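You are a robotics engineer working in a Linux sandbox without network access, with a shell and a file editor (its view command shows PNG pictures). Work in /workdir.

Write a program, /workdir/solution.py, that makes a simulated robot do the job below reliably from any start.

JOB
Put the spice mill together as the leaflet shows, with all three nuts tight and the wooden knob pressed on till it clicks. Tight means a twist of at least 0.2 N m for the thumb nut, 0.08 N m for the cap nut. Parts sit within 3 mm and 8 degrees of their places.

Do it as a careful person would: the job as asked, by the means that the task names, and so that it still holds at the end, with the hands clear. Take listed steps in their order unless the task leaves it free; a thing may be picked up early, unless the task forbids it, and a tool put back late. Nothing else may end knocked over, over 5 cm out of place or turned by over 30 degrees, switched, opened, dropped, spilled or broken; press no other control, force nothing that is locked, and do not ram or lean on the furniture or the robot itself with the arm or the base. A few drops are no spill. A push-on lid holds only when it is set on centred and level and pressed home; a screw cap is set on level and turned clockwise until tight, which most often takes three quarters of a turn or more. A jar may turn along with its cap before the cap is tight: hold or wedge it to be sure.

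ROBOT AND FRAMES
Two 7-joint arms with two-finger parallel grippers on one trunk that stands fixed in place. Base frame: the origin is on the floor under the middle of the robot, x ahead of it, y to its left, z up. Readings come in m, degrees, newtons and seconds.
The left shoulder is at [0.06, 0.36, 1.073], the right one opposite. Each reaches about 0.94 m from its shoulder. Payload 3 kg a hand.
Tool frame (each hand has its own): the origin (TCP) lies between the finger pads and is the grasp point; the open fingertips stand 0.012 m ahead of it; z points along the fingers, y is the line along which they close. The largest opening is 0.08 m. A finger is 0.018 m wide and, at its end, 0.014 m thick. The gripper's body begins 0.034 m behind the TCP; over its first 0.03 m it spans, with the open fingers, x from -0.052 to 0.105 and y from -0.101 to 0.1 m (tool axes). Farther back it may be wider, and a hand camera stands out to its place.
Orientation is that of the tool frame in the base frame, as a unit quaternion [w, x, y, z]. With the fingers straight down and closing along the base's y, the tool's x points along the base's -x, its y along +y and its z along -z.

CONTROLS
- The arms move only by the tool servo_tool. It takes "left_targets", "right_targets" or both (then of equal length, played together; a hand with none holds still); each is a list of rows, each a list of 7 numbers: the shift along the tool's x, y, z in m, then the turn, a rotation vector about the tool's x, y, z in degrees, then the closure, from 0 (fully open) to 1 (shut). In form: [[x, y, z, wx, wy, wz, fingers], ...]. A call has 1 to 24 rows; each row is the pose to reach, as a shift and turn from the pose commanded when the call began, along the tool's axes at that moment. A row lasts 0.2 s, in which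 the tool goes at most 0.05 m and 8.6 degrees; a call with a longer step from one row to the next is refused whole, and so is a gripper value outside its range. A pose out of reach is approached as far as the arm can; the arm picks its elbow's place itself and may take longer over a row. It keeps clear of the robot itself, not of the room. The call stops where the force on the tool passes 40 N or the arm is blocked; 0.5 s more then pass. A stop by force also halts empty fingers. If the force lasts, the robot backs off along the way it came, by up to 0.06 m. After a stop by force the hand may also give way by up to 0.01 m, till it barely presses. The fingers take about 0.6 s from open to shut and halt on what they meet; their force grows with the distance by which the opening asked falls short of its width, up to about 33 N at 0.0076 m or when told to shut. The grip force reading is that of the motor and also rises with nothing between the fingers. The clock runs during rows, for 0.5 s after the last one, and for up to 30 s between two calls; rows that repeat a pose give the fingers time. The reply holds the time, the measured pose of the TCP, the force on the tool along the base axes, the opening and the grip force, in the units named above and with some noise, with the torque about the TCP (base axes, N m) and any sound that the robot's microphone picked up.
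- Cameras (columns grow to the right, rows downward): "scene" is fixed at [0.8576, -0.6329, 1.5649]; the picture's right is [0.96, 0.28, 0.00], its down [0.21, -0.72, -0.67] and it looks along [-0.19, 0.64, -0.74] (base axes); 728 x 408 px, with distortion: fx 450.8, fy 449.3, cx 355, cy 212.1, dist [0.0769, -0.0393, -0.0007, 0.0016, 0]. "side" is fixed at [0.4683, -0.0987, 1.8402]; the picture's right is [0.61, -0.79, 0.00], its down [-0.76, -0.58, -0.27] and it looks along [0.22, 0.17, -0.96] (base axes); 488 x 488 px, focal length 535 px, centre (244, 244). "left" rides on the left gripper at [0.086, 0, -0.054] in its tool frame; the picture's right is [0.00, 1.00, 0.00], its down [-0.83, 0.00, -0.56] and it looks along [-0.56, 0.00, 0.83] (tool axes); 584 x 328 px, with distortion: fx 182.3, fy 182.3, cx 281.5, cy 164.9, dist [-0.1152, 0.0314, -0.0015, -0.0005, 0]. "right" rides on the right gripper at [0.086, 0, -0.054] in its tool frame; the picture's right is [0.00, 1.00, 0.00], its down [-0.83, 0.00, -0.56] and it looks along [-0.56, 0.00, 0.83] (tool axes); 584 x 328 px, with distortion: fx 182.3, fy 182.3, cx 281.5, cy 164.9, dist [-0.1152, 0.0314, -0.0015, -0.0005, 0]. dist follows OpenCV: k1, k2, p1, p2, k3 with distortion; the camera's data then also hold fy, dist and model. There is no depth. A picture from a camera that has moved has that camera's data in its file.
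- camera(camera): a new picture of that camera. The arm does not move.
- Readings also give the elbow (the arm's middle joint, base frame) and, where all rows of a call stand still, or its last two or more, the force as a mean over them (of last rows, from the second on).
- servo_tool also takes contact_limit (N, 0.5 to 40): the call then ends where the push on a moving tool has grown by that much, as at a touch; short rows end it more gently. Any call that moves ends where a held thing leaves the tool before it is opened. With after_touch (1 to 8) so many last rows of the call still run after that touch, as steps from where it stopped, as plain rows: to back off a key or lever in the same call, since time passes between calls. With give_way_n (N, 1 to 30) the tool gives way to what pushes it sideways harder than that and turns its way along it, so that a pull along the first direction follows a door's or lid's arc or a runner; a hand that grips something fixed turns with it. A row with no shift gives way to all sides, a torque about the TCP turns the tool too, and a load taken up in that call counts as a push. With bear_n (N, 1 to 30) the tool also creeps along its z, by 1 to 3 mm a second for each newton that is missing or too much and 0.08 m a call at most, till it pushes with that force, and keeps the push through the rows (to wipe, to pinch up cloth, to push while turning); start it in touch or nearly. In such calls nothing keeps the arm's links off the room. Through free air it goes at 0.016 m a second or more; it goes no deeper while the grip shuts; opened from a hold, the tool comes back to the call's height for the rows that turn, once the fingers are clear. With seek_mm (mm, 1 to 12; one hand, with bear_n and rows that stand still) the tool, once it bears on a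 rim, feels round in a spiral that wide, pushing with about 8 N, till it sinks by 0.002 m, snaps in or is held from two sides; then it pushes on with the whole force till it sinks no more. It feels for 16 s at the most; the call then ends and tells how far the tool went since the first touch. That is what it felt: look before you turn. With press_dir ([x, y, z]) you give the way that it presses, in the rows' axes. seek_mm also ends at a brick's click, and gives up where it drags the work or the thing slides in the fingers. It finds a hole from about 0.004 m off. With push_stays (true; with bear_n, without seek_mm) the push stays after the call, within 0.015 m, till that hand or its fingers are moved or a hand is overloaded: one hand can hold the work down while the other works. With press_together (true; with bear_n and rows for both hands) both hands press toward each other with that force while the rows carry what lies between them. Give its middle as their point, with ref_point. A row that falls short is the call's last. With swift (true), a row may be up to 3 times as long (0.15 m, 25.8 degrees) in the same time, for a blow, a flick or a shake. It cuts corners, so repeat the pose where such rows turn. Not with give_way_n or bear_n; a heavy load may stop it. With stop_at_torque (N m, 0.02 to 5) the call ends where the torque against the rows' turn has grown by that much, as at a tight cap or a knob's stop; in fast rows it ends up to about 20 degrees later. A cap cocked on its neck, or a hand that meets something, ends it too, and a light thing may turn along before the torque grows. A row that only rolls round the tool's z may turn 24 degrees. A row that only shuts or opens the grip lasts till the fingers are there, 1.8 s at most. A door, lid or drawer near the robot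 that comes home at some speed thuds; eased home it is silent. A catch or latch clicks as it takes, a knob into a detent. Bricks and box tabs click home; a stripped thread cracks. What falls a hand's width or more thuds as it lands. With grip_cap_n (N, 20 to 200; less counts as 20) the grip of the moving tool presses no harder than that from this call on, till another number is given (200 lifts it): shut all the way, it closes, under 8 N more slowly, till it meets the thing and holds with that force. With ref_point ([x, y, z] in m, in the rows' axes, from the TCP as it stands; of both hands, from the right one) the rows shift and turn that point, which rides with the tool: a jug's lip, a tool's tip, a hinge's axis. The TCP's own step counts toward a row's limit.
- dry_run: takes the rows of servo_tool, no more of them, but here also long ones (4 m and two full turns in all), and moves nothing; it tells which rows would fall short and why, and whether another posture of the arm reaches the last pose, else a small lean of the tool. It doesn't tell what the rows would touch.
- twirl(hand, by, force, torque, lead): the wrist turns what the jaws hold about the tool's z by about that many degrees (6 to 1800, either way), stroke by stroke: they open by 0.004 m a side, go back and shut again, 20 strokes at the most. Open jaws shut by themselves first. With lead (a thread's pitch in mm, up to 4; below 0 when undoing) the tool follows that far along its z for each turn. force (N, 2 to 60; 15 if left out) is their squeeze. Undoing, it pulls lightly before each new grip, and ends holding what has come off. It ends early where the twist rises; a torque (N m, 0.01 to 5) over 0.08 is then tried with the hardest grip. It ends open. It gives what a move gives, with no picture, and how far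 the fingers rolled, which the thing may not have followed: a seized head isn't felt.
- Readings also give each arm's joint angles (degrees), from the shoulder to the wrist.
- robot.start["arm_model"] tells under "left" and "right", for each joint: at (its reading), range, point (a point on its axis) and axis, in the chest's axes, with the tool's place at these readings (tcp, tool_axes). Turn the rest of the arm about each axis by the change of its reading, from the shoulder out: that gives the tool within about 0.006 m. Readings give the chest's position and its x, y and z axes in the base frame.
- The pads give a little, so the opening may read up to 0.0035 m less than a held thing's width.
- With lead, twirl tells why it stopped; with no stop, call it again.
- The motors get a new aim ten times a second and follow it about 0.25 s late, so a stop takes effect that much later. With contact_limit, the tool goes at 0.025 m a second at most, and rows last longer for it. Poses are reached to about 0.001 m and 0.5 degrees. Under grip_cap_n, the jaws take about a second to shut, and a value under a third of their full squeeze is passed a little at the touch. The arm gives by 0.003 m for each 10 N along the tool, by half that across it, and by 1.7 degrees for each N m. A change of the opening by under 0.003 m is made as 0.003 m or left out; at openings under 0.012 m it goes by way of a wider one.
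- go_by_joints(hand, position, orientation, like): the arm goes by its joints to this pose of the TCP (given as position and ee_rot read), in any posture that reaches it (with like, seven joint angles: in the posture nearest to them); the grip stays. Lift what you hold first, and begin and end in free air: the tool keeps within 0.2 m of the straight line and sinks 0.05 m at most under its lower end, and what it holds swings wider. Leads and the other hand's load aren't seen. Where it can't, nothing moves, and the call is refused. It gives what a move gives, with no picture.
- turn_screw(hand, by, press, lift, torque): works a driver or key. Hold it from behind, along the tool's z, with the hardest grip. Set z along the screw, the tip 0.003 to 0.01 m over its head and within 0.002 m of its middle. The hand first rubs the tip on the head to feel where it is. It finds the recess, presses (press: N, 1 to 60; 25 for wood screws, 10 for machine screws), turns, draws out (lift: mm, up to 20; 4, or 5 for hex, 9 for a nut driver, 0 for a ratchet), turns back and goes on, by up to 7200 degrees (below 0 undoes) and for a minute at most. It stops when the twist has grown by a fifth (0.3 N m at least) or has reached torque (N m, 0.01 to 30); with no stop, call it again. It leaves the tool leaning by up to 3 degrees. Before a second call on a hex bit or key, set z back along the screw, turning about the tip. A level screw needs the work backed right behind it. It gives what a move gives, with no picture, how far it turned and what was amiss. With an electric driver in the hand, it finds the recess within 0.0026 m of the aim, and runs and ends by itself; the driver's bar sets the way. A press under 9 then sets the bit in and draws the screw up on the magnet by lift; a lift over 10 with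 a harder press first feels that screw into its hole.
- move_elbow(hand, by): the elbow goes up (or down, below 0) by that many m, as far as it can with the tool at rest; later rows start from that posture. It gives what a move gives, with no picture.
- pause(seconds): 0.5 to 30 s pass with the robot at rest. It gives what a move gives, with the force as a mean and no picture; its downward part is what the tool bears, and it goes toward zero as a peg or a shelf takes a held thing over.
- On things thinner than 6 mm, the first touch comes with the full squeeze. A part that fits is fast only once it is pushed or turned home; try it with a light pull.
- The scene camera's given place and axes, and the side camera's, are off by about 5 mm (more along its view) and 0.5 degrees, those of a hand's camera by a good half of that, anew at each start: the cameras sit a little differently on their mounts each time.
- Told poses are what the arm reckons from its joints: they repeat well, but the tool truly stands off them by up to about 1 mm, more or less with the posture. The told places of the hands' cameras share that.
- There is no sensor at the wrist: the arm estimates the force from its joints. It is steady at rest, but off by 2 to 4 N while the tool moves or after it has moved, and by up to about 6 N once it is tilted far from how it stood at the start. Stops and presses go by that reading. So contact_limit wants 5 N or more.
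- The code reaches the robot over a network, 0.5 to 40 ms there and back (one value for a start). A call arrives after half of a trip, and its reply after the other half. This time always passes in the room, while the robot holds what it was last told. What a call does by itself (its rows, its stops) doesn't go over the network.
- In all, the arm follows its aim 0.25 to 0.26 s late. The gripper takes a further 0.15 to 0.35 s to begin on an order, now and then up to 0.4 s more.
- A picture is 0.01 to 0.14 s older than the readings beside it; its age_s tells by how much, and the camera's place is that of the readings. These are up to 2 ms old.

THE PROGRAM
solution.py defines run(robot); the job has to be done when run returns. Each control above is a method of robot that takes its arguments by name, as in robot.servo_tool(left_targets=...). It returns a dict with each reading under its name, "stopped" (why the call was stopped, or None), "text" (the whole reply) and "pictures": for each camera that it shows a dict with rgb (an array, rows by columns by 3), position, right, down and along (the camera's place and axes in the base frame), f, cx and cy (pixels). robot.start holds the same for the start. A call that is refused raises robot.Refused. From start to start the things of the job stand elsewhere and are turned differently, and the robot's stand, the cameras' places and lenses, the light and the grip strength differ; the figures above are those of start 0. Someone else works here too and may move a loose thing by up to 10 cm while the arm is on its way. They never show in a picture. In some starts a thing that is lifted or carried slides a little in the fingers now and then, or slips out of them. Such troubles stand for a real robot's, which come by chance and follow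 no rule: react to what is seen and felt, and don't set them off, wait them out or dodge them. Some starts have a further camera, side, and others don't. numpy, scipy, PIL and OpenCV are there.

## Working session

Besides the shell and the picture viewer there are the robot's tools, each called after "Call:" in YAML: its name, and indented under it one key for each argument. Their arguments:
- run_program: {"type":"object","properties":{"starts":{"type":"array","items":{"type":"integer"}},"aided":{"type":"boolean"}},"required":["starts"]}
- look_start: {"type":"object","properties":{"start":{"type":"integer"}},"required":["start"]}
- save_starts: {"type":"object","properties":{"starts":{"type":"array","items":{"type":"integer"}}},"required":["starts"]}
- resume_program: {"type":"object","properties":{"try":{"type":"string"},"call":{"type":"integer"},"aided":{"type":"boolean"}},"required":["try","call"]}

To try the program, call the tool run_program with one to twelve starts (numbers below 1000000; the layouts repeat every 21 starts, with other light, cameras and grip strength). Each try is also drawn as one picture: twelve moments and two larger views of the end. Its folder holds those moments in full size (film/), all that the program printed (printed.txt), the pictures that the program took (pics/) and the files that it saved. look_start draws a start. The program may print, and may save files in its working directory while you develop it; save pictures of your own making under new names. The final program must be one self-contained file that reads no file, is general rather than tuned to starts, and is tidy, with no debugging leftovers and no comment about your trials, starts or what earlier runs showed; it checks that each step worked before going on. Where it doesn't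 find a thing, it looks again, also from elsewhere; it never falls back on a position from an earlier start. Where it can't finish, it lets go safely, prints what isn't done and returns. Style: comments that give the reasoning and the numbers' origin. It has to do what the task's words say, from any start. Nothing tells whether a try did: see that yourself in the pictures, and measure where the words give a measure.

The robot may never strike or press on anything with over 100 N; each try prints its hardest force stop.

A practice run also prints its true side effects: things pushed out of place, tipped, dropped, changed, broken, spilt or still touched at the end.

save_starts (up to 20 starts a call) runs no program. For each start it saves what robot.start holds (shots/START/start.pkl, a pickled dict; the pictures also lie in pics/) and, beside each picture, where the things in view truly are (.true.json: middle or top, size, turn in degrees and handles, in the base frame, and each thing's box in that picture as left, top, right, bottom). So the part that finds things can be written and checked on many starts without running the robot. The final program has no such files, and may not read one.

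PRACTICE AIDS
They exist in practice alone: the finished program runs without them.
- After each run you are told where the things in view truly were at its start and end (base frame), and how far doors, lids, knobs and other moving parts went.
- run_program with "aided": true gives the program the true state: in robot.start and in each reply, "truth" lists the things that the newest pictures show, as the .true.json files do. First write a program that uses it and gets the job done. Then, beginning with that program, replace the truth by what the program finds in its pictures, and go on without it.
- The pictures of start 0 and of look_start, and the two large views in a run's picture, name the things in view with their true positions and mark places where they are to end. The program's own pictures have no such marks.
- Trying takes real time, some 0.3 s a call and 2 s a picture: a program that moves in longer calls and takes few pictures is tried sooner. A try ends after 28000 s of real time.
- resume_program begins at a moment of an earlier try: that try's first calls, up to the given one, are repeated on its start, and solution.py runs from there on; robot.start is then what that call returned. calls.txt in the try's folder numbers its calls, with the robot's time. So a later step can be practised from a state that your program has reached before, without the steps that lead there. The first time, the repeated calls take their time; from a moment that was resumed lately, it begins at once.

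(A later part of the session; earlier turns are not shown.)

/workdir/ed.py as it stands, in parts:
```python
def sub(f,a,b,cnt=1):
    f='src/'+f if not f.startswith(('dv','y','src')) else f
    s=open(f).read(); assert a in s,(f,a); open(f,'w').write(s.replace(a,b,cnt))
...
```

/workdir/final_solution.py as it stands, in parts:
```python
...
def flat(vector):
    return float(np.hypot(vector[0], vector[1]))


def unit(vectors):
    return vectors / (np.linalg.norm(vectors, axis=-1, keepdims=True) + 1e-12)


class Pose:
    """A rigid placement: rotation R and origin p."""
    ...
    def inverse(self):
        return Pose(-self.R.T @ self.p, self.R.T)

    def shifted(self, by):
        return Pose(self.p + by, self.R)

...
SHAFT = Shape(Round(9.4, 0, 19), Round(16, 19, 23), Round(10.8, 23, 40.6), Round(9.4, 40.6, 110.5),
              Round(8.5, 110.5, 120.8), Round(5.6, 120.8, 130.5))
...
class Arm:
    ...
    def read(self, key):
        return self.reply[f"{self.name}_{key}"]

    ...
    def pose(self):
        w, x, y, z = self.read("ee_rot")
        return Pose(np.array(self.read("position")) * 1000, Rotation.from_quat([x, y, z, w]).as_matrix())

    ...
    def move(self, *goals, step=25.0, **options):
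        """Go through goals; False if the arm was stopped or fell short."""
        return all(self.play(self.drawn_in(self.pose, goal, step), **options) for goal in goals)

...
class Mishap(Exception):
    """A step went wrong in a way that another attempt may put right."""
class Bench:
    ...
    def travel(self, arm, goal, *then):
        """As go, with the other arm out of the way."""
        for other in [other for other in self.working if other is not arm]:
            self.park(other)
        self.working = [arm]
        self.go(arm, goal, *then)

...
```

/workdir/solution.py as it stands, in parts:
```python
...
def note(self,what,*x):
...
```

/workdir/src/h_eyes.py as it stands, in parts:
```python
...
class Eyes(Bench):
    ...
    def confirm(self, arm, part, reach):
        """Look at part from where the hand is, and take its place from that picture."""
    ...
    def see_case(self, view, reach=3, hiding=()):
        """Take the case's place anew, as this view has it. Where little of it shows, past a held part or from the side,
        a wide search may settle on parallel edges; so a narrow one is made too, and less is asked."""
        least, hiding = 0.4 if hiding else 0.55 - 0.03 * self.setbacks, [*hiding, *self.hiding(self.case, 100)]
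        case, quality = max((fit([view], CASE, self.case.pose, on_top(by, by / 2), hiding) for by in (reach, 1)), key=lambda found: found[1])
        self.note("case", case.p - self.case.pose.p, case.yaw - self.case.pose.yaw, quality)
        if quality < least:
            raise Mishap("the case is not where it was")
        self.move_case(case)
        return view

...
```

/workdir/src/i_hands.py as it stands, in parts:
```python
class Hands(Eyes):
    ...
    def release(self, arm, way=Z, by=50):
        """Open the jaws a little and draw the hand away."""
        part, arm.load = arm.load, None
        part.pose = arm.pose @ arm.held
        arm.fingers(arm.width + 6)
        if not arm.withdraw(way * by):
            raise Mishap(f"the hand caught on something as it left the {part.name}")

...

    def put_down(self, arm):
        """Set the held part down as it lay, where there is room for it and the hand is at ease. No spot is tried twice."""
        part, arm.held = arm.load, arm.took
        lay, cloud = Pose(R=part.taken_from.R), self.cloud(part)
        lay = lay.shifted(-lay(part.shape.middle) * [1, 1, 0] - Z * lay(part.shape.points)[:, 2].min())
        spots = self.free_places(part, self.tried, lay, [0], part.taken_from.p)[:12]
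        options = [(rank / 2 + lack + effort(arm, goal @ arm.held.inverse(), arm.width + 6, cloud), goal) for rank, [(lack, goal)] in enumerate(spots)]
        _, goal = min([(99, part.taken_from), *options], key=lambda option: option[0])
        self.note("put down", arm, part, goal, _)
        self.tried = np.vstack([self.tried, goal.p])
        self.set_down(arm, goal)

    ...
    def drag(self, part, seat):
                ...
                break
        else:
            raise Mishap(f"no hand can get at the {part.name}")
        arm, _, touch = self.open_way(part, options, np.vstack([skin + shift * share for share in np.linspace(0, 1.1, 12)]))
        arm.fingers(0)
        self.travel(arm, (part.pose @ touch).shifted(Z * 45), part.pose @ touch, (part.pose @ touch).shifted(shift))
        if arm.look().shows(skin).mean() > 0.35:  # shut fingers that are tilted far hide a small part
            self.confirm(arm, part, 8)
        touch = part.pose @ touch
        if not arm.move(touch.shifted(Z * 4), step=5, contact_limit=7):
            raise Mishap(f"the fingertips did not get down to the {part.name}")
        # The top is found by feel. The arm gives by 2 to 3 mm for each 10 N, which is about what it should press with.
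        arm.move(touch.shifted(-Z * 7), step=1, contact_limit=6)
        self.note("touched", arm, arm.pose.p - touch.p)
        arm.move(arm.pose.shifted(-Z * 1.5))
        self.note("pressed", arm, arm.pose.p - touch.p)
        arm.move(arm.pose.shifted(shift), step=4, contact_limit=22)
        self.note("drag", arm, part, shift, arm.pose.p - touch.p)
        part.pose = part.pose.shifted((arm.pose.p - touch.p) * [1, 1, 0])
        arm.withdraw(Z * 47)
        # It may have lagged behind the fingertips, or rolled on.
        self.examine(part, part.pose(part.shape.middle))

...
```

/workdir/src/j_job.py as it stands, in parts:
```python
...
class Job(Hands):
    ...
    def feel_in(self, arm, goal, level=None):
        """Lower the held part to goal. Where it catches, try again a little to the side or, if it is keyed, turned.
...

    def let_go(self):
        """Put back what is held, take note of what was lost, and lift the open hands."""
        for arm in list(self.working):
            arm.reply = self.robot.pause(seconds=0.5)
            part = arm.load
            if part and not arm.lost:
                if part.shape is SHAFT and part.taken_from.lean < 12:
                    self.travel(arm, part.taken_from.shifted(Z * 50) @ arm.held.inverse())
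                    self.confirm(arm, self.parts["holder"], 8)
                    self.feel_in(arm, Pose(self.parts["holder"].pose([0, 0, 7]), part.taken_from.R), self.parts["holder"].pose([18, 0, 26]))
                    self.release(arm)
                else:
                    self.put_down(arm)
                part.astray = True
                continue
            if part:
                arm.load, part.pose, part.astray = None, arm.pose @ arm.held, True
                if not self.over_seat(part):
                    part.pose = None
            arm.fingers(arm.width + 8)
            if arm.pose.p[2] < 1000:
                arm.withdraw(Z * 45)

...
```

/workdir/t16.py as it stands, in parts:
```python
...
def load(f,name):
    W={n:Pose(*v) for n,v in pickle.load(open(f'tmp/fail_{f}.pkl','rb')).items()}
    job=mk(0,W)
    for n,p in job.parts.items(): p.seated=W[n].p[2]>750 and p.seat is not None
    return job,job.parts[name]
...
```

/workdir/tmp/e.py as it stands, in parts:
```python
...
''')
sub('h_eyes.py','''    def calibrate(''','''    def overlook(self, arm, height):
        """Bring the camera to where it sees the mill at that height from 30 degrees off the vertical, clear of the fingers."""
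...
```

```bash
cd /workdir && cat > e_.py <<'EOF'
from ed import *
sub('h_eyes.py','''        """Take the case's place anew, as this view has it. Where little of it shows, past a held part or from the side,
        a wide search may settle on parallel edges; so a narrow one is made too, and less is asked."""
        least, hiding = 0.4 if hiding else 0.55 - 0.03 * self.setbacks, [*hiding, *self.hiding(self.case, 100)]
''','''        """Take the case's place anew, as this view has it. Past a held part or from the side as few as half of its edges
        show, and a wide search may settle on parallel ones; so a narrow one is made too."""
        hiding = [*hiding, *self.hiding(self.case, 100)]
''')
sub('h_eyes.py','''        if quality < least:
            raise Mishap("the case is not''','''        if quality < 0.42:
            raise Mishap("the case is not''')
sub('i_hands.py','''        touch = part.pose @ touch
        if not arm.move(touch.shifted(Z * 4), step=5, contact_limit=7):
''','''        touch = (part.pose @ touch).shifted(-3.5 * unit(shift))  # from before a dome's crown the fingertips would slide off
        if not arm.move(touch.shifted(Z * 4), step=5, contact_limit=7):
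''')
sub('i_hands.py','''        self.note("touched", arm, arm.pose.p - touch.p)
        arm.move(arm.pose.shifted(-Z * 1.5))
        self.note("pressed", arm, arm.pose.p - touch.p)
''','''        arm.move(arm.pose.shifted(-Z * 2.5))
        self.note("pressed", arm, arm.pose.p - touch.p)
''')
sub('i_hands.py','''    def put_down(self, arm):
        """Set the held part down as it lay, where there is room for it and the hand is at ease. No spot is tried twice."""
        part, arm.held = arm.load, arm.took
        lay, cloud = Pose(R=part.taken_from.R), self.cloud(part)
''','''    def put_down(self, arm):
        """Set the held part down as it lay, where there is room for it and the hand is at ease. No spot is tried twice."""
        part = arm.load
        lay, cloud = Pose(R=part.taken_from.R), self.cloud(part)
''')
sub('j_job.py','''                if part.shape is SHAFT and part.taken_from.lean < 12:
                    self.travel(arm, part.taken_from.shifted(Z * 50) @ arm.held.inverse())
                    self.confirm(arm, self.parts["holder"], 8)
                    self.feel_in(arm, Pose(self.parts["holder"].pose([0, 0, 7]), part.taken_from.R), self.parts["holder"].pose([18, 0, 26]))
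                    self.release(arm)
                else:
''','''                arm.held = arm.took  # what was measured over the mill holds only for the view there
                if part.shape is SHAFT and part.taken_from.lean < 12:
                    self.return_shaft(arm)
                else:
''')
sub('j_job.py','''    def let_go(self):
''','''    def return_shaft(self, arm):
        """Stand the held shaft in its holder. Unless that has been moved, the surest way in is the way by which it came out."""
        holder, goal = self.parts["holder"], arm.load.taken_from
        self.travel(arm, goal.shifted(Z * 50) @ arm.held.inverse())
        self.confirm(arm, holder, 8)
        if flat(holder.pose.p - goal.p) > 3:
            goal = Pose(holder.pose([0, 0, 7]), goal.R)
        self.feel_in(arm, goal, holder.pose([18, 0, 26]))
        self.release(arm)

    def let_go(self):
''')
EOF
python3 e_.py && ./mk.sh && python3 final.py && cp final_solution.py solution.py && rm -rf src_052b && cp -r src src_055 && python3 -m pyflakes solution.py 2>/dev/null | head; python3 -c "import ast;ast.parse(open('solution.py').read())"
```

```text
unused in outlines {'eye', 'step'}
attrs never read set() 2130 lines, longest 160
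```

Call:
run_program:
  starts: [1032,1033,1034,1035,1036,1037,1038,1039,1040,1041]

```text
start 1032: the program ran to its end; ended at 1552 s after 729 calls; force stops 0; side effects: none; picture: runs/055_start1032/film.png
truly, at the start (base frame, m): mill case middle [0.743, 0.07, 0.82], turned -105.0 degrees; spice drawer middle [0.69, 0.24, 0.761], turned -88.0 degrees; mill shaft middle [0.858, 0.214, 0.813], turned -84.0 degrees; cone burr middle [0.739, 0.315, 0.752], turned -69.0 degrees; ring burr middle [0.621, 0.35, 0.75], turned -125.0 degrees; brass hopper middle [0.844, 0.392, 0.761], turned -109.0 degrees; iron bridge middle [0.881, -0.144, 0.745], turned -89.0 degrees; bronze bush middle [0.831, -0.064, 0.75], turned -103.0 degrees; spacer ring middle [0.782, -0.083, 0.746], turned -78.0 degrees; crank arm middle [0.684, -0.118, 0.753], turned -74.0 degrees; thumb nut middle [0.799, -0.246, 0.748], turned -104.0 degrees; thumb nut middle [0.741, -0.211, 0.748], turned -112.0 degrees; cap nut middle [0.783, -0.297, 0.751], turned -72.0 degrees; wooden knob middle [0.606, -0.109, 0.757], turned -52.0 degrees; shaft holder middle [0.858, 0.214, 0.753], turned -84.0 degrees
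truly, at the end (base frame, m): mill case middle [0.743, 0.07, 0.82], turned -105.0 degrees; spice drawer middle [0.72, 0.076, 0.775], turned -105.0 degrees; mill shaft middle [0.744, 0.07, 0.866], turned -105.0 degrees; cone burr middle [0.743, 0.07, 0.836], turned -103.0 degrees; ring burr middle [0.743, 0.07, 0.834], turned 134.0 degrees; brass hopper middle [0.744, 0.07, 0.858], turned -132.0 degrees; iron bridge middle [0.743, 0.07, 0.885], turned -105.0 degrees; bronze bush middle [0.744, 0.069, 0.89], turned -91.0 degrees; spacer ring middle [0.744, 0.069, 0.906], turned -52.0 degrees; crank arm middle [0.733, 0.029, 0.924], turned -106.0 degrees; thumb nut middle [0.756, 0.118, 0.897], turned -117.0 degrees; thumb nut middle [0.73, 0.022, 0.897], turned -135.0 degrees; cap nut middle [0.744, 0.069, 0.933], turned -48.0 degrees; wooden knob middle [0.721, -0.013, 0.937], turned -48.0 degrees; star knob middle [0.67, 0.695, 0.751], turned -90.0 degrees
setback: the spacer is not where it was
the spice mill is put together

start 1033: the program ran to its end; ended at 1569 s after 710 calls; force stops 0; side effects: none; picture: runs/055_start1033/film.png
truly, at the start (base frame, m): mill case middle [0.781, 0.046, 0.82], turned -77.0 degrees; spice drawer middle [0.625, 0.243, 0.761], turned -98.0 degrees; mill shaft middle [0.783, 0.222, 0.813], turned -73.0 degrees; cone burr middle [0.743, 0.308, 0.752], turned -103.0 degrees; ring burr middle [0.636, 0.344, 0.75], turned -124.0 degrees; brass hopper middle [0.904, 0.304, 0.761], turned -94.0 degrees; iron bridge middle [0.837, -0.152, 0.745], turned -76.0 degrees; bronze bush middle [0.756, -0.101, 0.75], turned -107.0 degrees; spacer ring middle [0.761, -0.155, 0.746], turned -105.0 degrees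; crank arm middle [0.661, -0.038, 0.753], turned -79.0 degrees; thumb nut middle [0.777, -0.223, 0.748], turned -108.0 degrees; thumb nut middle [0.813, -0.312, 0.748], turned -85.0 degrees; cap nut middle [0.899, -0.299, 0.751], turned -82.0 degrees; wooden knob middle [0.714, -0.3, 0.757], turned -122.0 degrees
truly, at the end (base frame, m): mill case middle [0.755, 0.055, 0.82], turned -78.0 degrees; spice drawer middle [0.732, 0.05, 0.775], turned -78.0 degrees; mill shaft middle [0.755, 0.055, 0.866], turned -77.0 degrees; cone burr middle [0.755, 0.056, 0.836], turned -137.0 degrees; ring burr middle [0.755, 0.055, 0.834], turned 161.0 degrees; brass hopper middle [0.756, 0.056, 0.858], turned -114.0 degrees; iron bridge middle [0.756, 0.055, 0.885], turned -78.0 degrees; bronze bush middle [0.756, 0.055, 0.89], turned -107.0 degrees; spacer ring middle [0.756, 0.055, 0.906], turned -68.0 degrees; crank arm middle [0.764, 0.015, 0.924], turned -78.0 degrees; thumb nut middle [0.766, 0.006, 0.897], turned -92.0 degrees; thumb nut middle [0.745, 0.104, 0.897], turned -76.0 degrees; cap nut middle [0.756, 0.055, 0.933], turned -27.0 degrees; wooden knob middle [0.774, -0.028, 0.937], turned -101.0 degrees; shaft holder middle [0.783, 0.222, 0.753], turned -73.0 degrees; star knob middle [0.67, 0.695, 0.751], turned -90.0 degrees
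the spice mill is put together

start 1034: the program ran to its end; ended at 1619 s after 804 calls; force stops 0; side effects: none; picture: runs/055_start1034/film.png
truly, at the start (base frame, m): mill case middle [0.753, 0.057, 0.82], turned -62.0 degrees; spice drawer middle [0.71, 0.221, 0.761], turned -78.0 degrees; mill shaft middle [0.82, 0.206, 0.813], turned -84.0 degrees; cone burr middle [0.786, 0.339, 0.752], turned -98.0 degrees; ring burr middle [0.687, 0.362, 0.75], turned -66.0 degrees; brass hopper middle [0.923, 0.3, 0.761], turned -82.0 degrees; iron bridge middle [0.824, -0.135, 0.745], turned -97.0 degrees; bronze bush middle [0.698, -0.092, 0.75], turned -70.0 degrees; spacer ring middle [0.761, -0.154, 0.746], turned -90.0 degrees; crank arm middle [0.593, -0.068, 0.753], turned -84.0 degrees; thumb nut middle [0.725, -0.216, 0.748], turned -115.0 degrees; thumb nut middle [0.779, -0.279, 0.748], turned -67.0 degrees; cap nut middle [0.727, -0.298, 0.751], turned -105.0 degrees; wooden knob middle [0.661, -0.181, 0.757], turned -62.0 degrees; shaft holder middle [0.82, 0.206, 0.753], turned -84.0 degrees
truly, at the end (base frame, m): mill case middle [0.747, 0.06, 0.82], turned -63.0 degrees; spice drawer middle [0.725, 0.05, 0.775], turned -63.0 degrees; cone burr middle [0.746, 0.061, 0.836], turned -64.0 degrees; ring burr middle [0.747, 0.06, 0.834], turned -124.0 degrees; brass hopper middle [0.747, 0.059, 0.858], turned -63.0 degrees; iron bridge middle [0.746, 0.06, 0.885], turned -63.0 degrees; bronze bush middle [0.746, 0.061, 0.89], turned -46.0 degrees; spacer ring middle [0.746, 0.06, 0.906], turned -75.0 degrees; crank arm middle [0.765, 0.024, 0.924], turned -63.0 degrees; thumb nut middle [0.769, 0.015, 0.897], turned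 -46.0 degrees; thumb nut middle [0.724, 0.105, 0.897], turned -57.0 degrees; cap nut middle [0.746, 0.061, 0.933], turned -27.0 degrees; wooden knob middle [0.785, -0.015, 0.937], turned -67.0 degrees; star knob middle [0.67, 0.695, 0.751], turned -90.0 degrees
setback: the second thumb nut is not where it was
the spice mill is put together

start 1035: the program ran to its end; ended at 1520 s after 693 calls; force stops 0; side effects: none; picture: runs/055_start1035/film.png
truly, at the start (base frame, m): mill case middle [0.777, 0.089, 0.82], turned -90.0 degrees; spice drawer middle [0.662, 0.221, 0.761], turned -85.0 degrees; mill shaft middle [0.776, 0.228, 0.813], turned -83.0 degrees; cone burr middle [0.758, 0.311, 0.752], turned -67.0 degrees; ring burr middle [0.709, 0.404, 0.75], turned -92.0 degrees; brass hopper middle [0.9, 0.318, 0.761], turned -89.0 degrees; iron bridge middle [0.857, -0.1, 0.745], turned -103.0 degrees; bronze bush middle [0.786, -0.108, 0.75], turned -94.0 degrees; spacer ring middle [0.731, -0.034, 0.746], turned -121.0 degrees; crank arm middle [0.708, -0.131, 0.753], turned -101.0 degrees; thumb nut middle [0.792, -0.202, 0.748], turned -110.0 degrees; thumb nut middle [0.857, -0.308, 0.748], turned -66.0 degrees; cap nut middle [0.717, -0.232, 0.751], turned -94.0 degrees; wooden knob middle [0.779, -0.283, 0.757], turned -108.0 degrees; shaft holder middle [0.776, 0.228, 0.753], turned -83.0 degrees
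truly, at the end (base frame, m): mill case middle [0.776, 0.089, 0.82], turned -89.0 degrees; spice drawer middle [0.753, 0.089, 0.775], turned -89.0 degrees; mill shaft middle [0.777, 0.089, 0.866], turned -150.0 degrees; cone burr middle [0.777, 0.089, 0.836], turned -93.0 degrees; ring burr middle [0.776, 0.09, 0.834], turned -149.0 degrees; brass hopper middle [0.777, 0.09, 0.858], turned -130.0 degrees; iron bridge middle [0.777, 0.089, 0.885], turned -90.0 degrees; bronze bush middle [0.777, 0.089, 0.89], turned -77.0 degrees; spacer ring middle [0.777, 0.089, 0.906], turned -131.0 degrees; crank arm middle [0.778, 0.047, 0.924], turned -90.0 degrees; thumb nut middle [0.777, 0.039, 0.897], turned -111.0 degrees; thumb nut middle [0.776, 0.139, 0.897], turned -22.0 degrees; cap nut middle [0.778, 0.089, 0.933], turned -54.0 degrees; wooden knob middle [0.778, 0.004, 0.937], turned -78.0 degrees; shaft holder middle [0.776, 0.228, 0.753], turned -83.0 degrees; star knob middle [0.67, 0.695, 0.751], turned -90.0 degrees
the spice mill is put together

start 1036: the program ran to its end; ended at 1680 s after 825 calls; force stops 0; side effects: none; picture: runs/055_start1036/film.png
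truly, at the start (base frame, m): mill case middle [0.804, 0.091, 0.82], turned -88.0 degrees; spice drawer middle [0.648, 0.158, 0.761], turned -100.0 degrees; mill shaft middle [0.811, 0.232, 0.813], turned -64.0 degrees; cone burr middle [0.741, 0.319, 0.752], turned -102.0 degrees; ring burr middle [0.689, 0.374, 0.75], turned -90.0 degrees; brass hopper middle [0.841, 0.363, 0.761], turned -89.0 degrees; iron bridge middle [0.848, -0.106, 0.745], turned -94.0 degrees; bronze bush middle [0.784, -0.06, 0.75], turned -78.0 degrees; spacer ring middle [0.686, -0.107, 0.746], turned -117.0 degrees; crank arm middle [0.622, -0.004, 0.753], turned -70.0 degrees; thumb nut middle [0.789, -0.205, 0.748], turned -108.0 degrees; thumb nut middle [0.825, -0.329, 0.748], turned -62.0 degrees; cap nut middle [0.777, -0.273, 0.751], turned -110.0 degrees; wooden knob middle [0.677, -0.219, 0.757], turned -120.0 degrees
truly, at the end (base frame, m): mill case middle [0.786, 0.09, 0.82], turned -92.0 degrees; spice drawer middle [0.763, 0.09, 0.775], turned -92.0 degrees; mill shaft middle [0.787, 0.09, 0.866], turned -93.0 degrees; cone burr middle [0.786, 0.09, 0.836], turned -153.0 degrees; ring burr middle [0.787, 0.09, 0.834], turned -152.0 degrees; brass hopper middle [0.787, 0.089, 0.858], turned -109.0 degrees; iron bridge middle [0.787, 0.09, 0.885], turned 88.0 degrees; bronze bush middle [0.787, 0.09, 0.89], turned -107.0 degrees; spacer ring middle [0.787, 0.091, 0.906], turned -89.0 degrees; crank arm middle [0.785, 0.049, 0.924], turned -93.0 degrees; thumb nut middle [0.784, 0.04, 0.897], turned -102.0 degrees; thumb nut middle [0.788, 0.14, 0.897], turned -67.0 degrees; cap nut middle [0.787, 0.091, 0.933], turned -52.0 degrees; wooden knob middle [0.782, 0.005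, 0.937], turned -91.0 degrees; star knob middle [0.67, 0.695, 0.751], turned -90.0 degrees; shaft holder middle [0.811, 0.232, 0.753], turned -64.0 degrees
setback: the drawer is not where it was
the spice mill is put together

start 1037: the program ran to its end; ended at 1557 s after 736 calls; force stops 0; side effects: none; picture: runs/055_start1037/film.png
truly, at the start (base frame, m): mill case middle [0.751, 0.073, 0.82], turned -98.0 degrees; spice drawer middle [0.623, 0.218, 0.761], turned -96.0 degrees; mill shaft middle [0.792, 0.242, 0.813], turned -67.0 degrees; cone burr middle [0.772, 0.356, 0.752], turned -71.0 degrees; ring burr middle [0.653, 0.362, 0.75], turned -61.0 degrees; brass hopper middle [0.88, 0.366, 0.761], turned -111.0 degrees; iron bridge middle [0.822, -0.152, 0.745], turned -78.0 degrees; bronze bush middle [0.641, 0.056, 0.75], turned -74.0 degrees; spacer ring middle [0.74, -0.092, 0.746], turned -68.0 degrees; crank arm middle [0.612, -0.132, 0.753], turned -123.0 degrees; thumb nut middle [0.737, -0.208, 0.748], turned -69.0 degrees; thumb nut middle [0.702, -0.287, 0.748], turned -73.0 degrees; cap nut middle [0.799, -0.249, 0.751], turned -88.0 degrees; wooden knob middle [0.665, -0.215, 0.757], turned -103.0 degrees; shaft holder middle [0.792, 0.242, 0.753], turned -67.0 degrees
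truly, at the end (base frame, m): mill case middle [0.751, 0.073, 0.82], turned -98.0 degrees; spice drawer middle [0.728, 0.075, 0.775], turned -98.0 degrees; mill shaft middle [0.751, 0.073, 0.866], turned -159.0 degrees; cone burr middle [0.751, 0.073, 0.836], turned -160.0 degrees; ring burr middle [0.751, 0.073, 0.834], turned -157.0 degrees; brass hopper middle [0.752, 0.072, 0.858], turned -136.0 degrees; iron bridge middle [0.752, 0.074, 0.885], turned -98.0 degrees; bronze bush middle [0.752, 0.073, 0.89], turned -83.0 degrees; spacer ring middle [0.752, 0.072, 0.906], turned -71.0 degrees; crank arm middle [0.745, 0.03, 0.924], turned -99.0 degrees; thumb nut middle [0.758, 0.122, 0.897], turned -28.0 degrees; thumb nut middle [0.744, 0.023, 0.897], turned -84.0 degrees; cap nut middle [0.752, 0.072, 0.933], turned -118.0 degrees; wooden knob middle [0.738, -0.013, 0.937], turned -91.0 degrees; shaft holder middle [0.792, 0.242, 0.753], turned -67.0 degrees; star knob middle [0.67, 0.695, 0.751], turned -90.0 degrees
setback: the drawer is not where it was
the spice mill is put together

start 1038: the program ran to its end; ended at 1517 s after 685 calls; force stops 0; side effects: none; picture: runs/055_start1038/film.png
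truly, at the start (base frame, m): mill case middle [0.755, 0.069, 0.82], turned -78.0 degrees; spice drawer middle [0.715, 0.216, 0.761], turned -81.0 degrees; mill shaft middle [0.827, 0.252, 0.813], turned -81.0 degrees; cone burr middle [0.758, 0.294, 0.752], turned -63.0 degrees; ring burr middle [0.599, 0.306, 0.75], turned -68.0 degrees; brass hopper middle [0.873, 0.372, 0.761], turned -53.0 degrees; iron bridge middle [0.826, -0.152, 0.745], turned -89.0 degrees; bronze bush middle [0.641, -0.026, 0.75], turned -105.0 degrees; spacer ring middle [0.756, -0.172, 0.746], turned -95.0 degrees; crank arm middle [0.676, -0.133, 0.753], turned -114.0 degrees; thumb nut middle [0.768, -0.232, 0.748], turned -91.0 degrees; thumb nut middle [0.803, -0.341, 0.748], turned -78.0 degrees; cap nut middle [0.878, -0.292, 0.751], turned -114.0 degrees; wooden knob middle [0.578, -0.151, 0.757], turned -100.0 degrees
truly, at the end (base frame, m): mill case middle [0.755, 0.07, 0.82], turned -78.0 degrees; spice drawer middle [0.732, 0.064, 0.775], turned -78.0 degrees; mill shaft middle [0.755, 0.07, 0.866], turned -80.0 degrees; cone burr middle [0.755, 0.07, 0.836], turned -81.0 degrees; ring burr middle [0.755, 0.07, 0.834], turned -78.0 degrees; brass hopper middle [0.756, 0.069, 0.858], turned -71.0 degrees; iron bridge middle [0.755, 0.07, 0.885], turned -78.0 degrees; bronze bush middle [0.755, 0.071, 0.89], turned -90.0 degrees; spacer ring middle [0.755, 0.071, 0.906], turned -72.0 degrees; crank arm middle [0.764, 0.03, 0.924], turned -78.0 degrees; thumb nut middle [0.765, 0.021, 0.897], turned -82.0 degrees; thumb nut middle [0.745, 0.118, 0.897], turned -61.0 degrees; cap nut middle [0.755, 0.071, 0.933], turned -50.0 degrees; wooden knob middle [0.773, -0.012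, 0.937], turned -86.0 degrees; star knob middle [0.67, 0.695, 0.751], turned -90.0 degrees; shaft holder middle [0.827, 0.252, 0.753], turned -81.0 degrees
the spice mill is put together

start 1039: the program ran to its end; ended at 1787 s after 863 calls; force stops 0; side effects: none; picture: runs/055_start1039/film.png
truly, at the start (base frame, m): mill case middle [0.785, 0.053, 0.82], turned -77.0 degrees; spice drawer middle [0.68, 0.251, 0.761], turned -87.0 degrees; mill shaft middle [0.83, 0.245, 0.813], turned -105.0 degrees; cone burr middle [0.753, 0.379, 0.752], turned -83.0 degrees; ring burr middle [0.621, 0.374, 0.75], turned -68.0 degrees; brass hopper middle [0.856, 0.352, 0.761], turned -80.0 degrees; iron bridge middle [0.832, -0.15, 0.745], turned -91.0 degrees; bronze bush middle [0.703, -0.092, 0.75], turned -118.0 degrees; spacer ring middle [0.751, -0.121, 0.746], turned -106.0 degrees; crank arm middle [0.6, -0.024, 0.753], turned -91.0 degrees; thumb nut middle [0.775, -0.237, 0.748], turned -105.0 degrees; thumb nut middle [0.649, -0.297, 0.748], turned -107.0 degrees; cap nut middle [0.72, -0.285, 0.751], turned -81.0 degrees; wooden knob middle [0.721, -0.178, 0.757], turned -96.0 degrees; shaft holder middle [0.83, 0.245, 0.753], turned -105.0 degrees
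truly, at the end (base frame, m): mill case middle [0.761, 0.057, 0.82], turned -79.0 degrees; spice drawer middle [0.738, 0.053, 0.775], turned -79.0 degrees; mill shaft middle [0.761, 0.058, 0.866], turned -79.0 degrees; cone burr middle [0.761, 0.057, 0.836], turned -78.0 degrees; ring burr middle [0.761, 0.057, 0.834], turned -139.0 degrees; brass hopper middle [0.762, 0.057, 0.858], turned -87.0 degrees; iron bridge middle [0.76, 0.058, 0.885], turned -79.0 degrees; bronze bush middle [0.761, 0.057, 0.89], turned -93.0 degrees; spacer ring middle [0.761, 0.057, 0.906], turned -94.0 degrees; crank arm middle [0.769, 0.017, 0.924], turned -79.0 degrees; thumb nut middle [0.771, 0.008, 0.897], turned -106.0 degrees; thumb nut middle [0.751, 0.106, 0.897], turned -88.0 degrees; cap nut middle [0.761, 0.058, 0.933], turned 3.0 degrees; wooden knob middle [0.777, -0.026, 0.937], turned -84.0 degrees; star knob middle [0.67, 0.695, 0.751], turned -90.0 degrees; shaft holder middle [0.83, 0.245, 0.753], turned -105.0 degrees
setback: the left arm was held up on its way, or lost its load
setback: the crank was held up or lost
the spice mill is put together

start 1040: the program ran to its end; ended at 1478 s after 685 calls; force stops 0; side effects: none; picture: runs/055_start1040/film.png
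truly, at the start (base frame, m): mill case middle [0.795, 0.034, 0.82], turned -101.0 degrees; spice drawer middle [0.677, 0.175, 0.761], turned -91.0 degrees; mill shaft middle [0.856, 0.184, 0.813], turned -81.0 degrees; cone burr middle [0.648, 0.342, 0.752], turned -113.0 degrees; ring burr middle [0.771, 0.251, 0.75], turned -78.0 degrees; brass hopper middle [0.899, 0.317, 0.761], turned -88.0 degrees; iron bridge middle [0.837, -0.158, 0.745], turned -109.0 degrees; bronze bush middle [0.711, -0.089, 0.75], turned -93.0 degrees; spacer ring middle [0.666, -0.156, 0.746], turned -117.0 degrees; crank arm middle [0.628, -0.062, 0.753], turned -111.0 degrees; thumb nut middle [0.764, -0.213, 0.748], turned -101.0 degrees; thumb nut middle [0.845, -0.332, 0.748], turned -89.0 degrees; cap nut middle [0.763, -0.284, 0.751], turned -60.0 degrees; wooden knob middle [0.677, -0.229, 0.757], turned -95.0 degrees
truly, at the end (base frame, m): mill case middle [0.769, 0.036, 0.82], turned -103.0 degrees; spice drawer middle [0.746, 0.041, 0.775], turned -103.0 degrees; mill shaft middle [0.769, 0.037, 0.866], turned -104.0 degrees; cone burr middle [0.769, 0.036, 0.836], turned 135.0 degrees; ring burr middle [0.769, 0.036, 0.834], turned -104.0 degrees; brass hopper middle [0.77, 0.036, 0.858], turned -109.0 degrees; iron bridge middle [0.769, 0.036, 0.885], turned -103.0 degrees; bronze bush middle [0.769, 0.036, 0.89], turned -107.0 degrees; spacer ring middle [0.769, 0.036, 0.906], turned -108.0 degrees; crank arm middle [0.76, -0.004, 0.924], turned -104.0 degrees; thumb nut middle [0.758, -0.012, 0.897], turned -104.0 degrees; thumb nut middle [0.78, 0.085, 0.897], turned -96.0 degrees; cap nut middle [0.77, 0.036, 0.933], turned -36.0 degrees; wooden knob middle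 [0.749, -0.047, 0.937], turned -92.0 degrees; star knob middle [0.67, 0.695, 0.751], turned -90.0 degrees
the spice mill is put together

start 1041: the program ran to its end; ended at 1527 s after 712 calls; force stops 0; side effects: none; picture: runs/055_start1041/film.png
truly, at the start (base frame, m): mill case middle [0.758, 0.096, 0.82], turned -81.0 degrees; spice drawer middle [0.68, 0.249, 0.761], turned -93.0 degrees; mill shaft middle [0.807, 0.235, 0.813], turned -112.0 degrees; cone burr middle [0.754, 0.332, 0.752], turned -117.0 degrees; ring burr middle [0.688, 0.324, 0.75], turned -88.0 degrees; brass hopper middle [0.837, 0.358, 0.761], turned -87.0 degrees; iron bridge middle [0.829, -0.134, 0.745], turned -96.0 degrees; bronze bush middle [0.874, -0.036, 0.75], turned -125.0 degrees; spacer ring middle [0.707, -0.038, 0.746], turned -114.0 degrees; crank arm middle [0.613, -0.043, 0.753], turned -80.0 degrees; thumb nut middle [0.716, -0.226, 0.748], turned -71.0 degrees; thumb nut middle [0.798, -0.294, 0.748], turned -125.0 degrees; cap nut middle [0.782, -0.239, 0.751], turned -59.0 degrees; wooden knob middle [0.627, -0.163, 0.757], turned -73.0 degrees; shaft holder middle [0.807, 0.235, 0.753], turned -112.0 degrees
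truly, at the end (base frame, m): mill case middle [0.757, 0.096, 0.82], turned -81.0 degrees; spice drawer middle [0.734, 0.092, 0.775], turned -81.0 degrees; mill shaft middle [0.757, 0.097, 0.866], turned -81.0 degrees; cone burr middle [0.757, 0.096, 0.836], turned -21.0 degrees; ring burr middle [0.757, 0.096, 0.834], turned -143.0 degrees; brass hopper middle [0.757, 0.096, 0.858], turned -107.0 degrees; iron bridge middle [0.757, 0.097, 0.885], turned -81.0 degrees; bronze bush middle [0.757, 0.097, 0.89], turned -171.0 degrees; spacer ring middle [0.757, 0.098, 0.906], turned -104.0 degrees; crank arm middle [0.763, 0.057, 0.924], turned -81.0 degrees; thumb nut middle [0.765, 0.047, 0.897], turned -63.0 degrees; thumb nut middle [0.75, 0.145, 0.897], turned -115.0 degrees; cap nut middle [0.757, 0.098, 0.933], turned 29.0 degrees; wooden knob middle [0.77, 0.014, 0.938], turned -70.0 degrees; star knob middle [0.67, 0.695, 0.751], turned -90.0 degrees; shaft holder middle [0.807, 0.234, 0.753], turned -112.0 degrees
setback: the cone is not where it was
the spice mill is put together
```

View /workdir/runs/055_start1039/film.png

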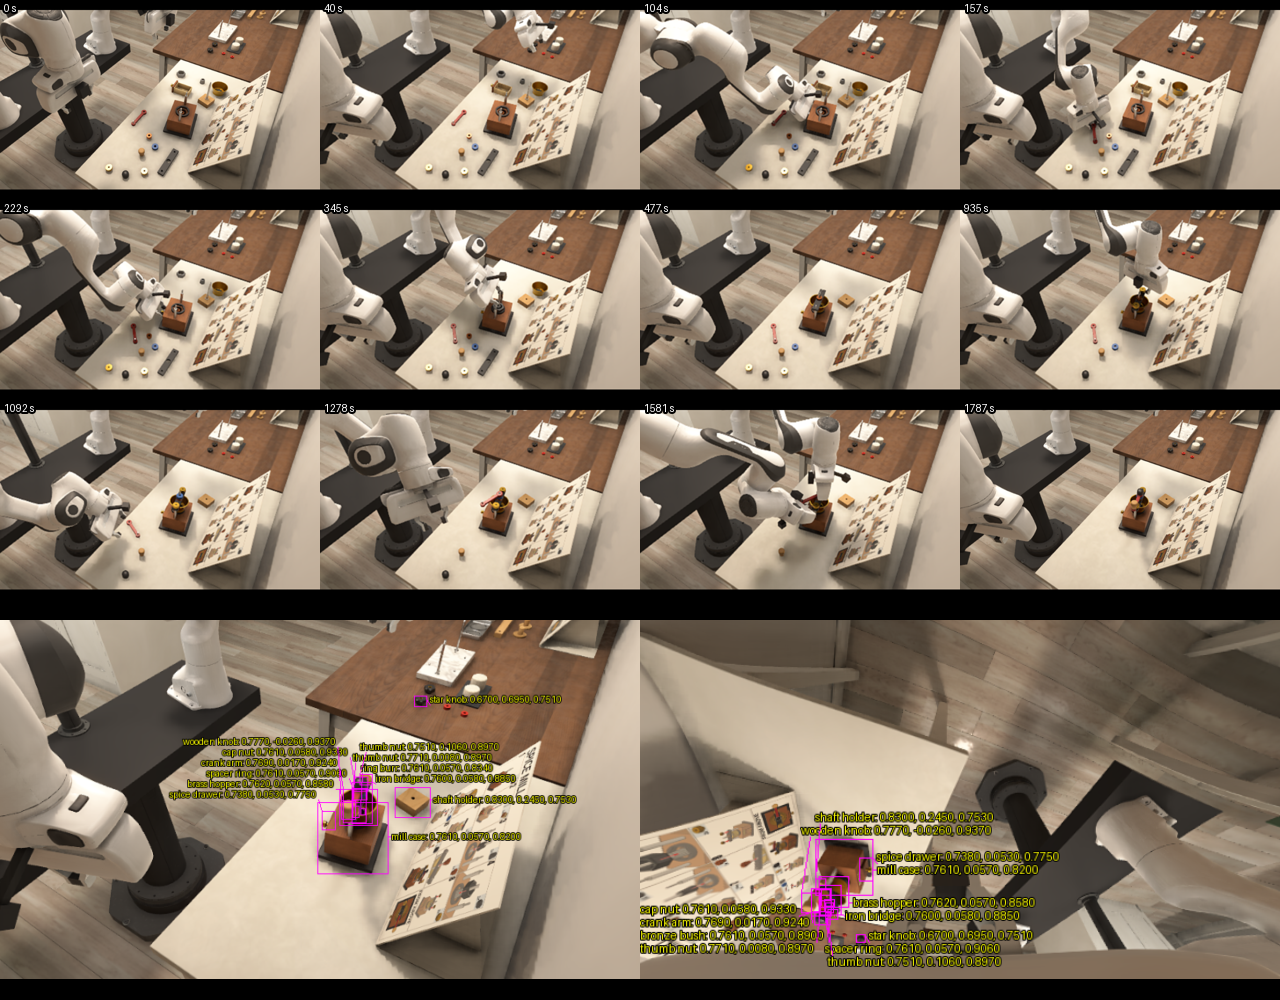

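```bash
cd /workdir; cmp solution.py runs/055_start1041/solution.py && echo same; head -40 solution.py; grep -nEi "note\(|trial|earlier run|start [0-9]|debug|open\(|pickle|truth" solution.py | head -20
```

```text
same
"""Puts the spice mill together as its leaflet shows.

The hands' cameras are calibrated on the mill's case, and every part is found by its colour and by fitting the edges
of a small solid model. Grips are planned against those models. A part is looked at before it is grasped, while it
hangs over its place and after it has been let go, and is lowered by feel. When a step fails, the table is looked
over anew, what has fallen is set upright, and the step is tried again.

The parts' sizes and seats were measured in pictures; those of the hand and the arm come from the robot's data.
"""

import itertools
from functools import cached_property

import cv2
import numpy as np
from scipy.ndimage import binary_fill_holes, map_coordinates, maximum_filter
from scipy.optimize import least_squares
from scipy.spatial import Delaunay, cKDTree
from scipy.spatial.transform import Rotation

# Lengths are millimetres and angles degrees throughout; only class Arm speaks metres to the robot.
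X, Y, Z = np.eye(3)


def turn(axis, degrees):
    return Rotation.from_rotvec(np.asarray(axis, float) * degrees, degrees=True).as_matrix()


def heading(degrees):
    return np.array([np.cos(np.radians(degrees)), np.sin(np.radians(degrees)), 0.0])


def bearing(vector):
    return float(np.degrees(np.arctan2(vector[1], vector[0])))


def wrap(degrees, period=360.0):
    return (degrees + period / 2) % period - period / 2


1836:        over, lowest, trials = part.entry + 2 - part.short - lift, np.inf, [(np.zeros(3), 0)]
1838:            offset, spin = trials.pop(0)
1852:                lowest, trials = over, [(offset, spin + by) for by in (10, -10, 20, -20, 30) if keyed] + [(offset + by, spin) for by in spiral(0.9, rings)]
1854:            if not trials:
```

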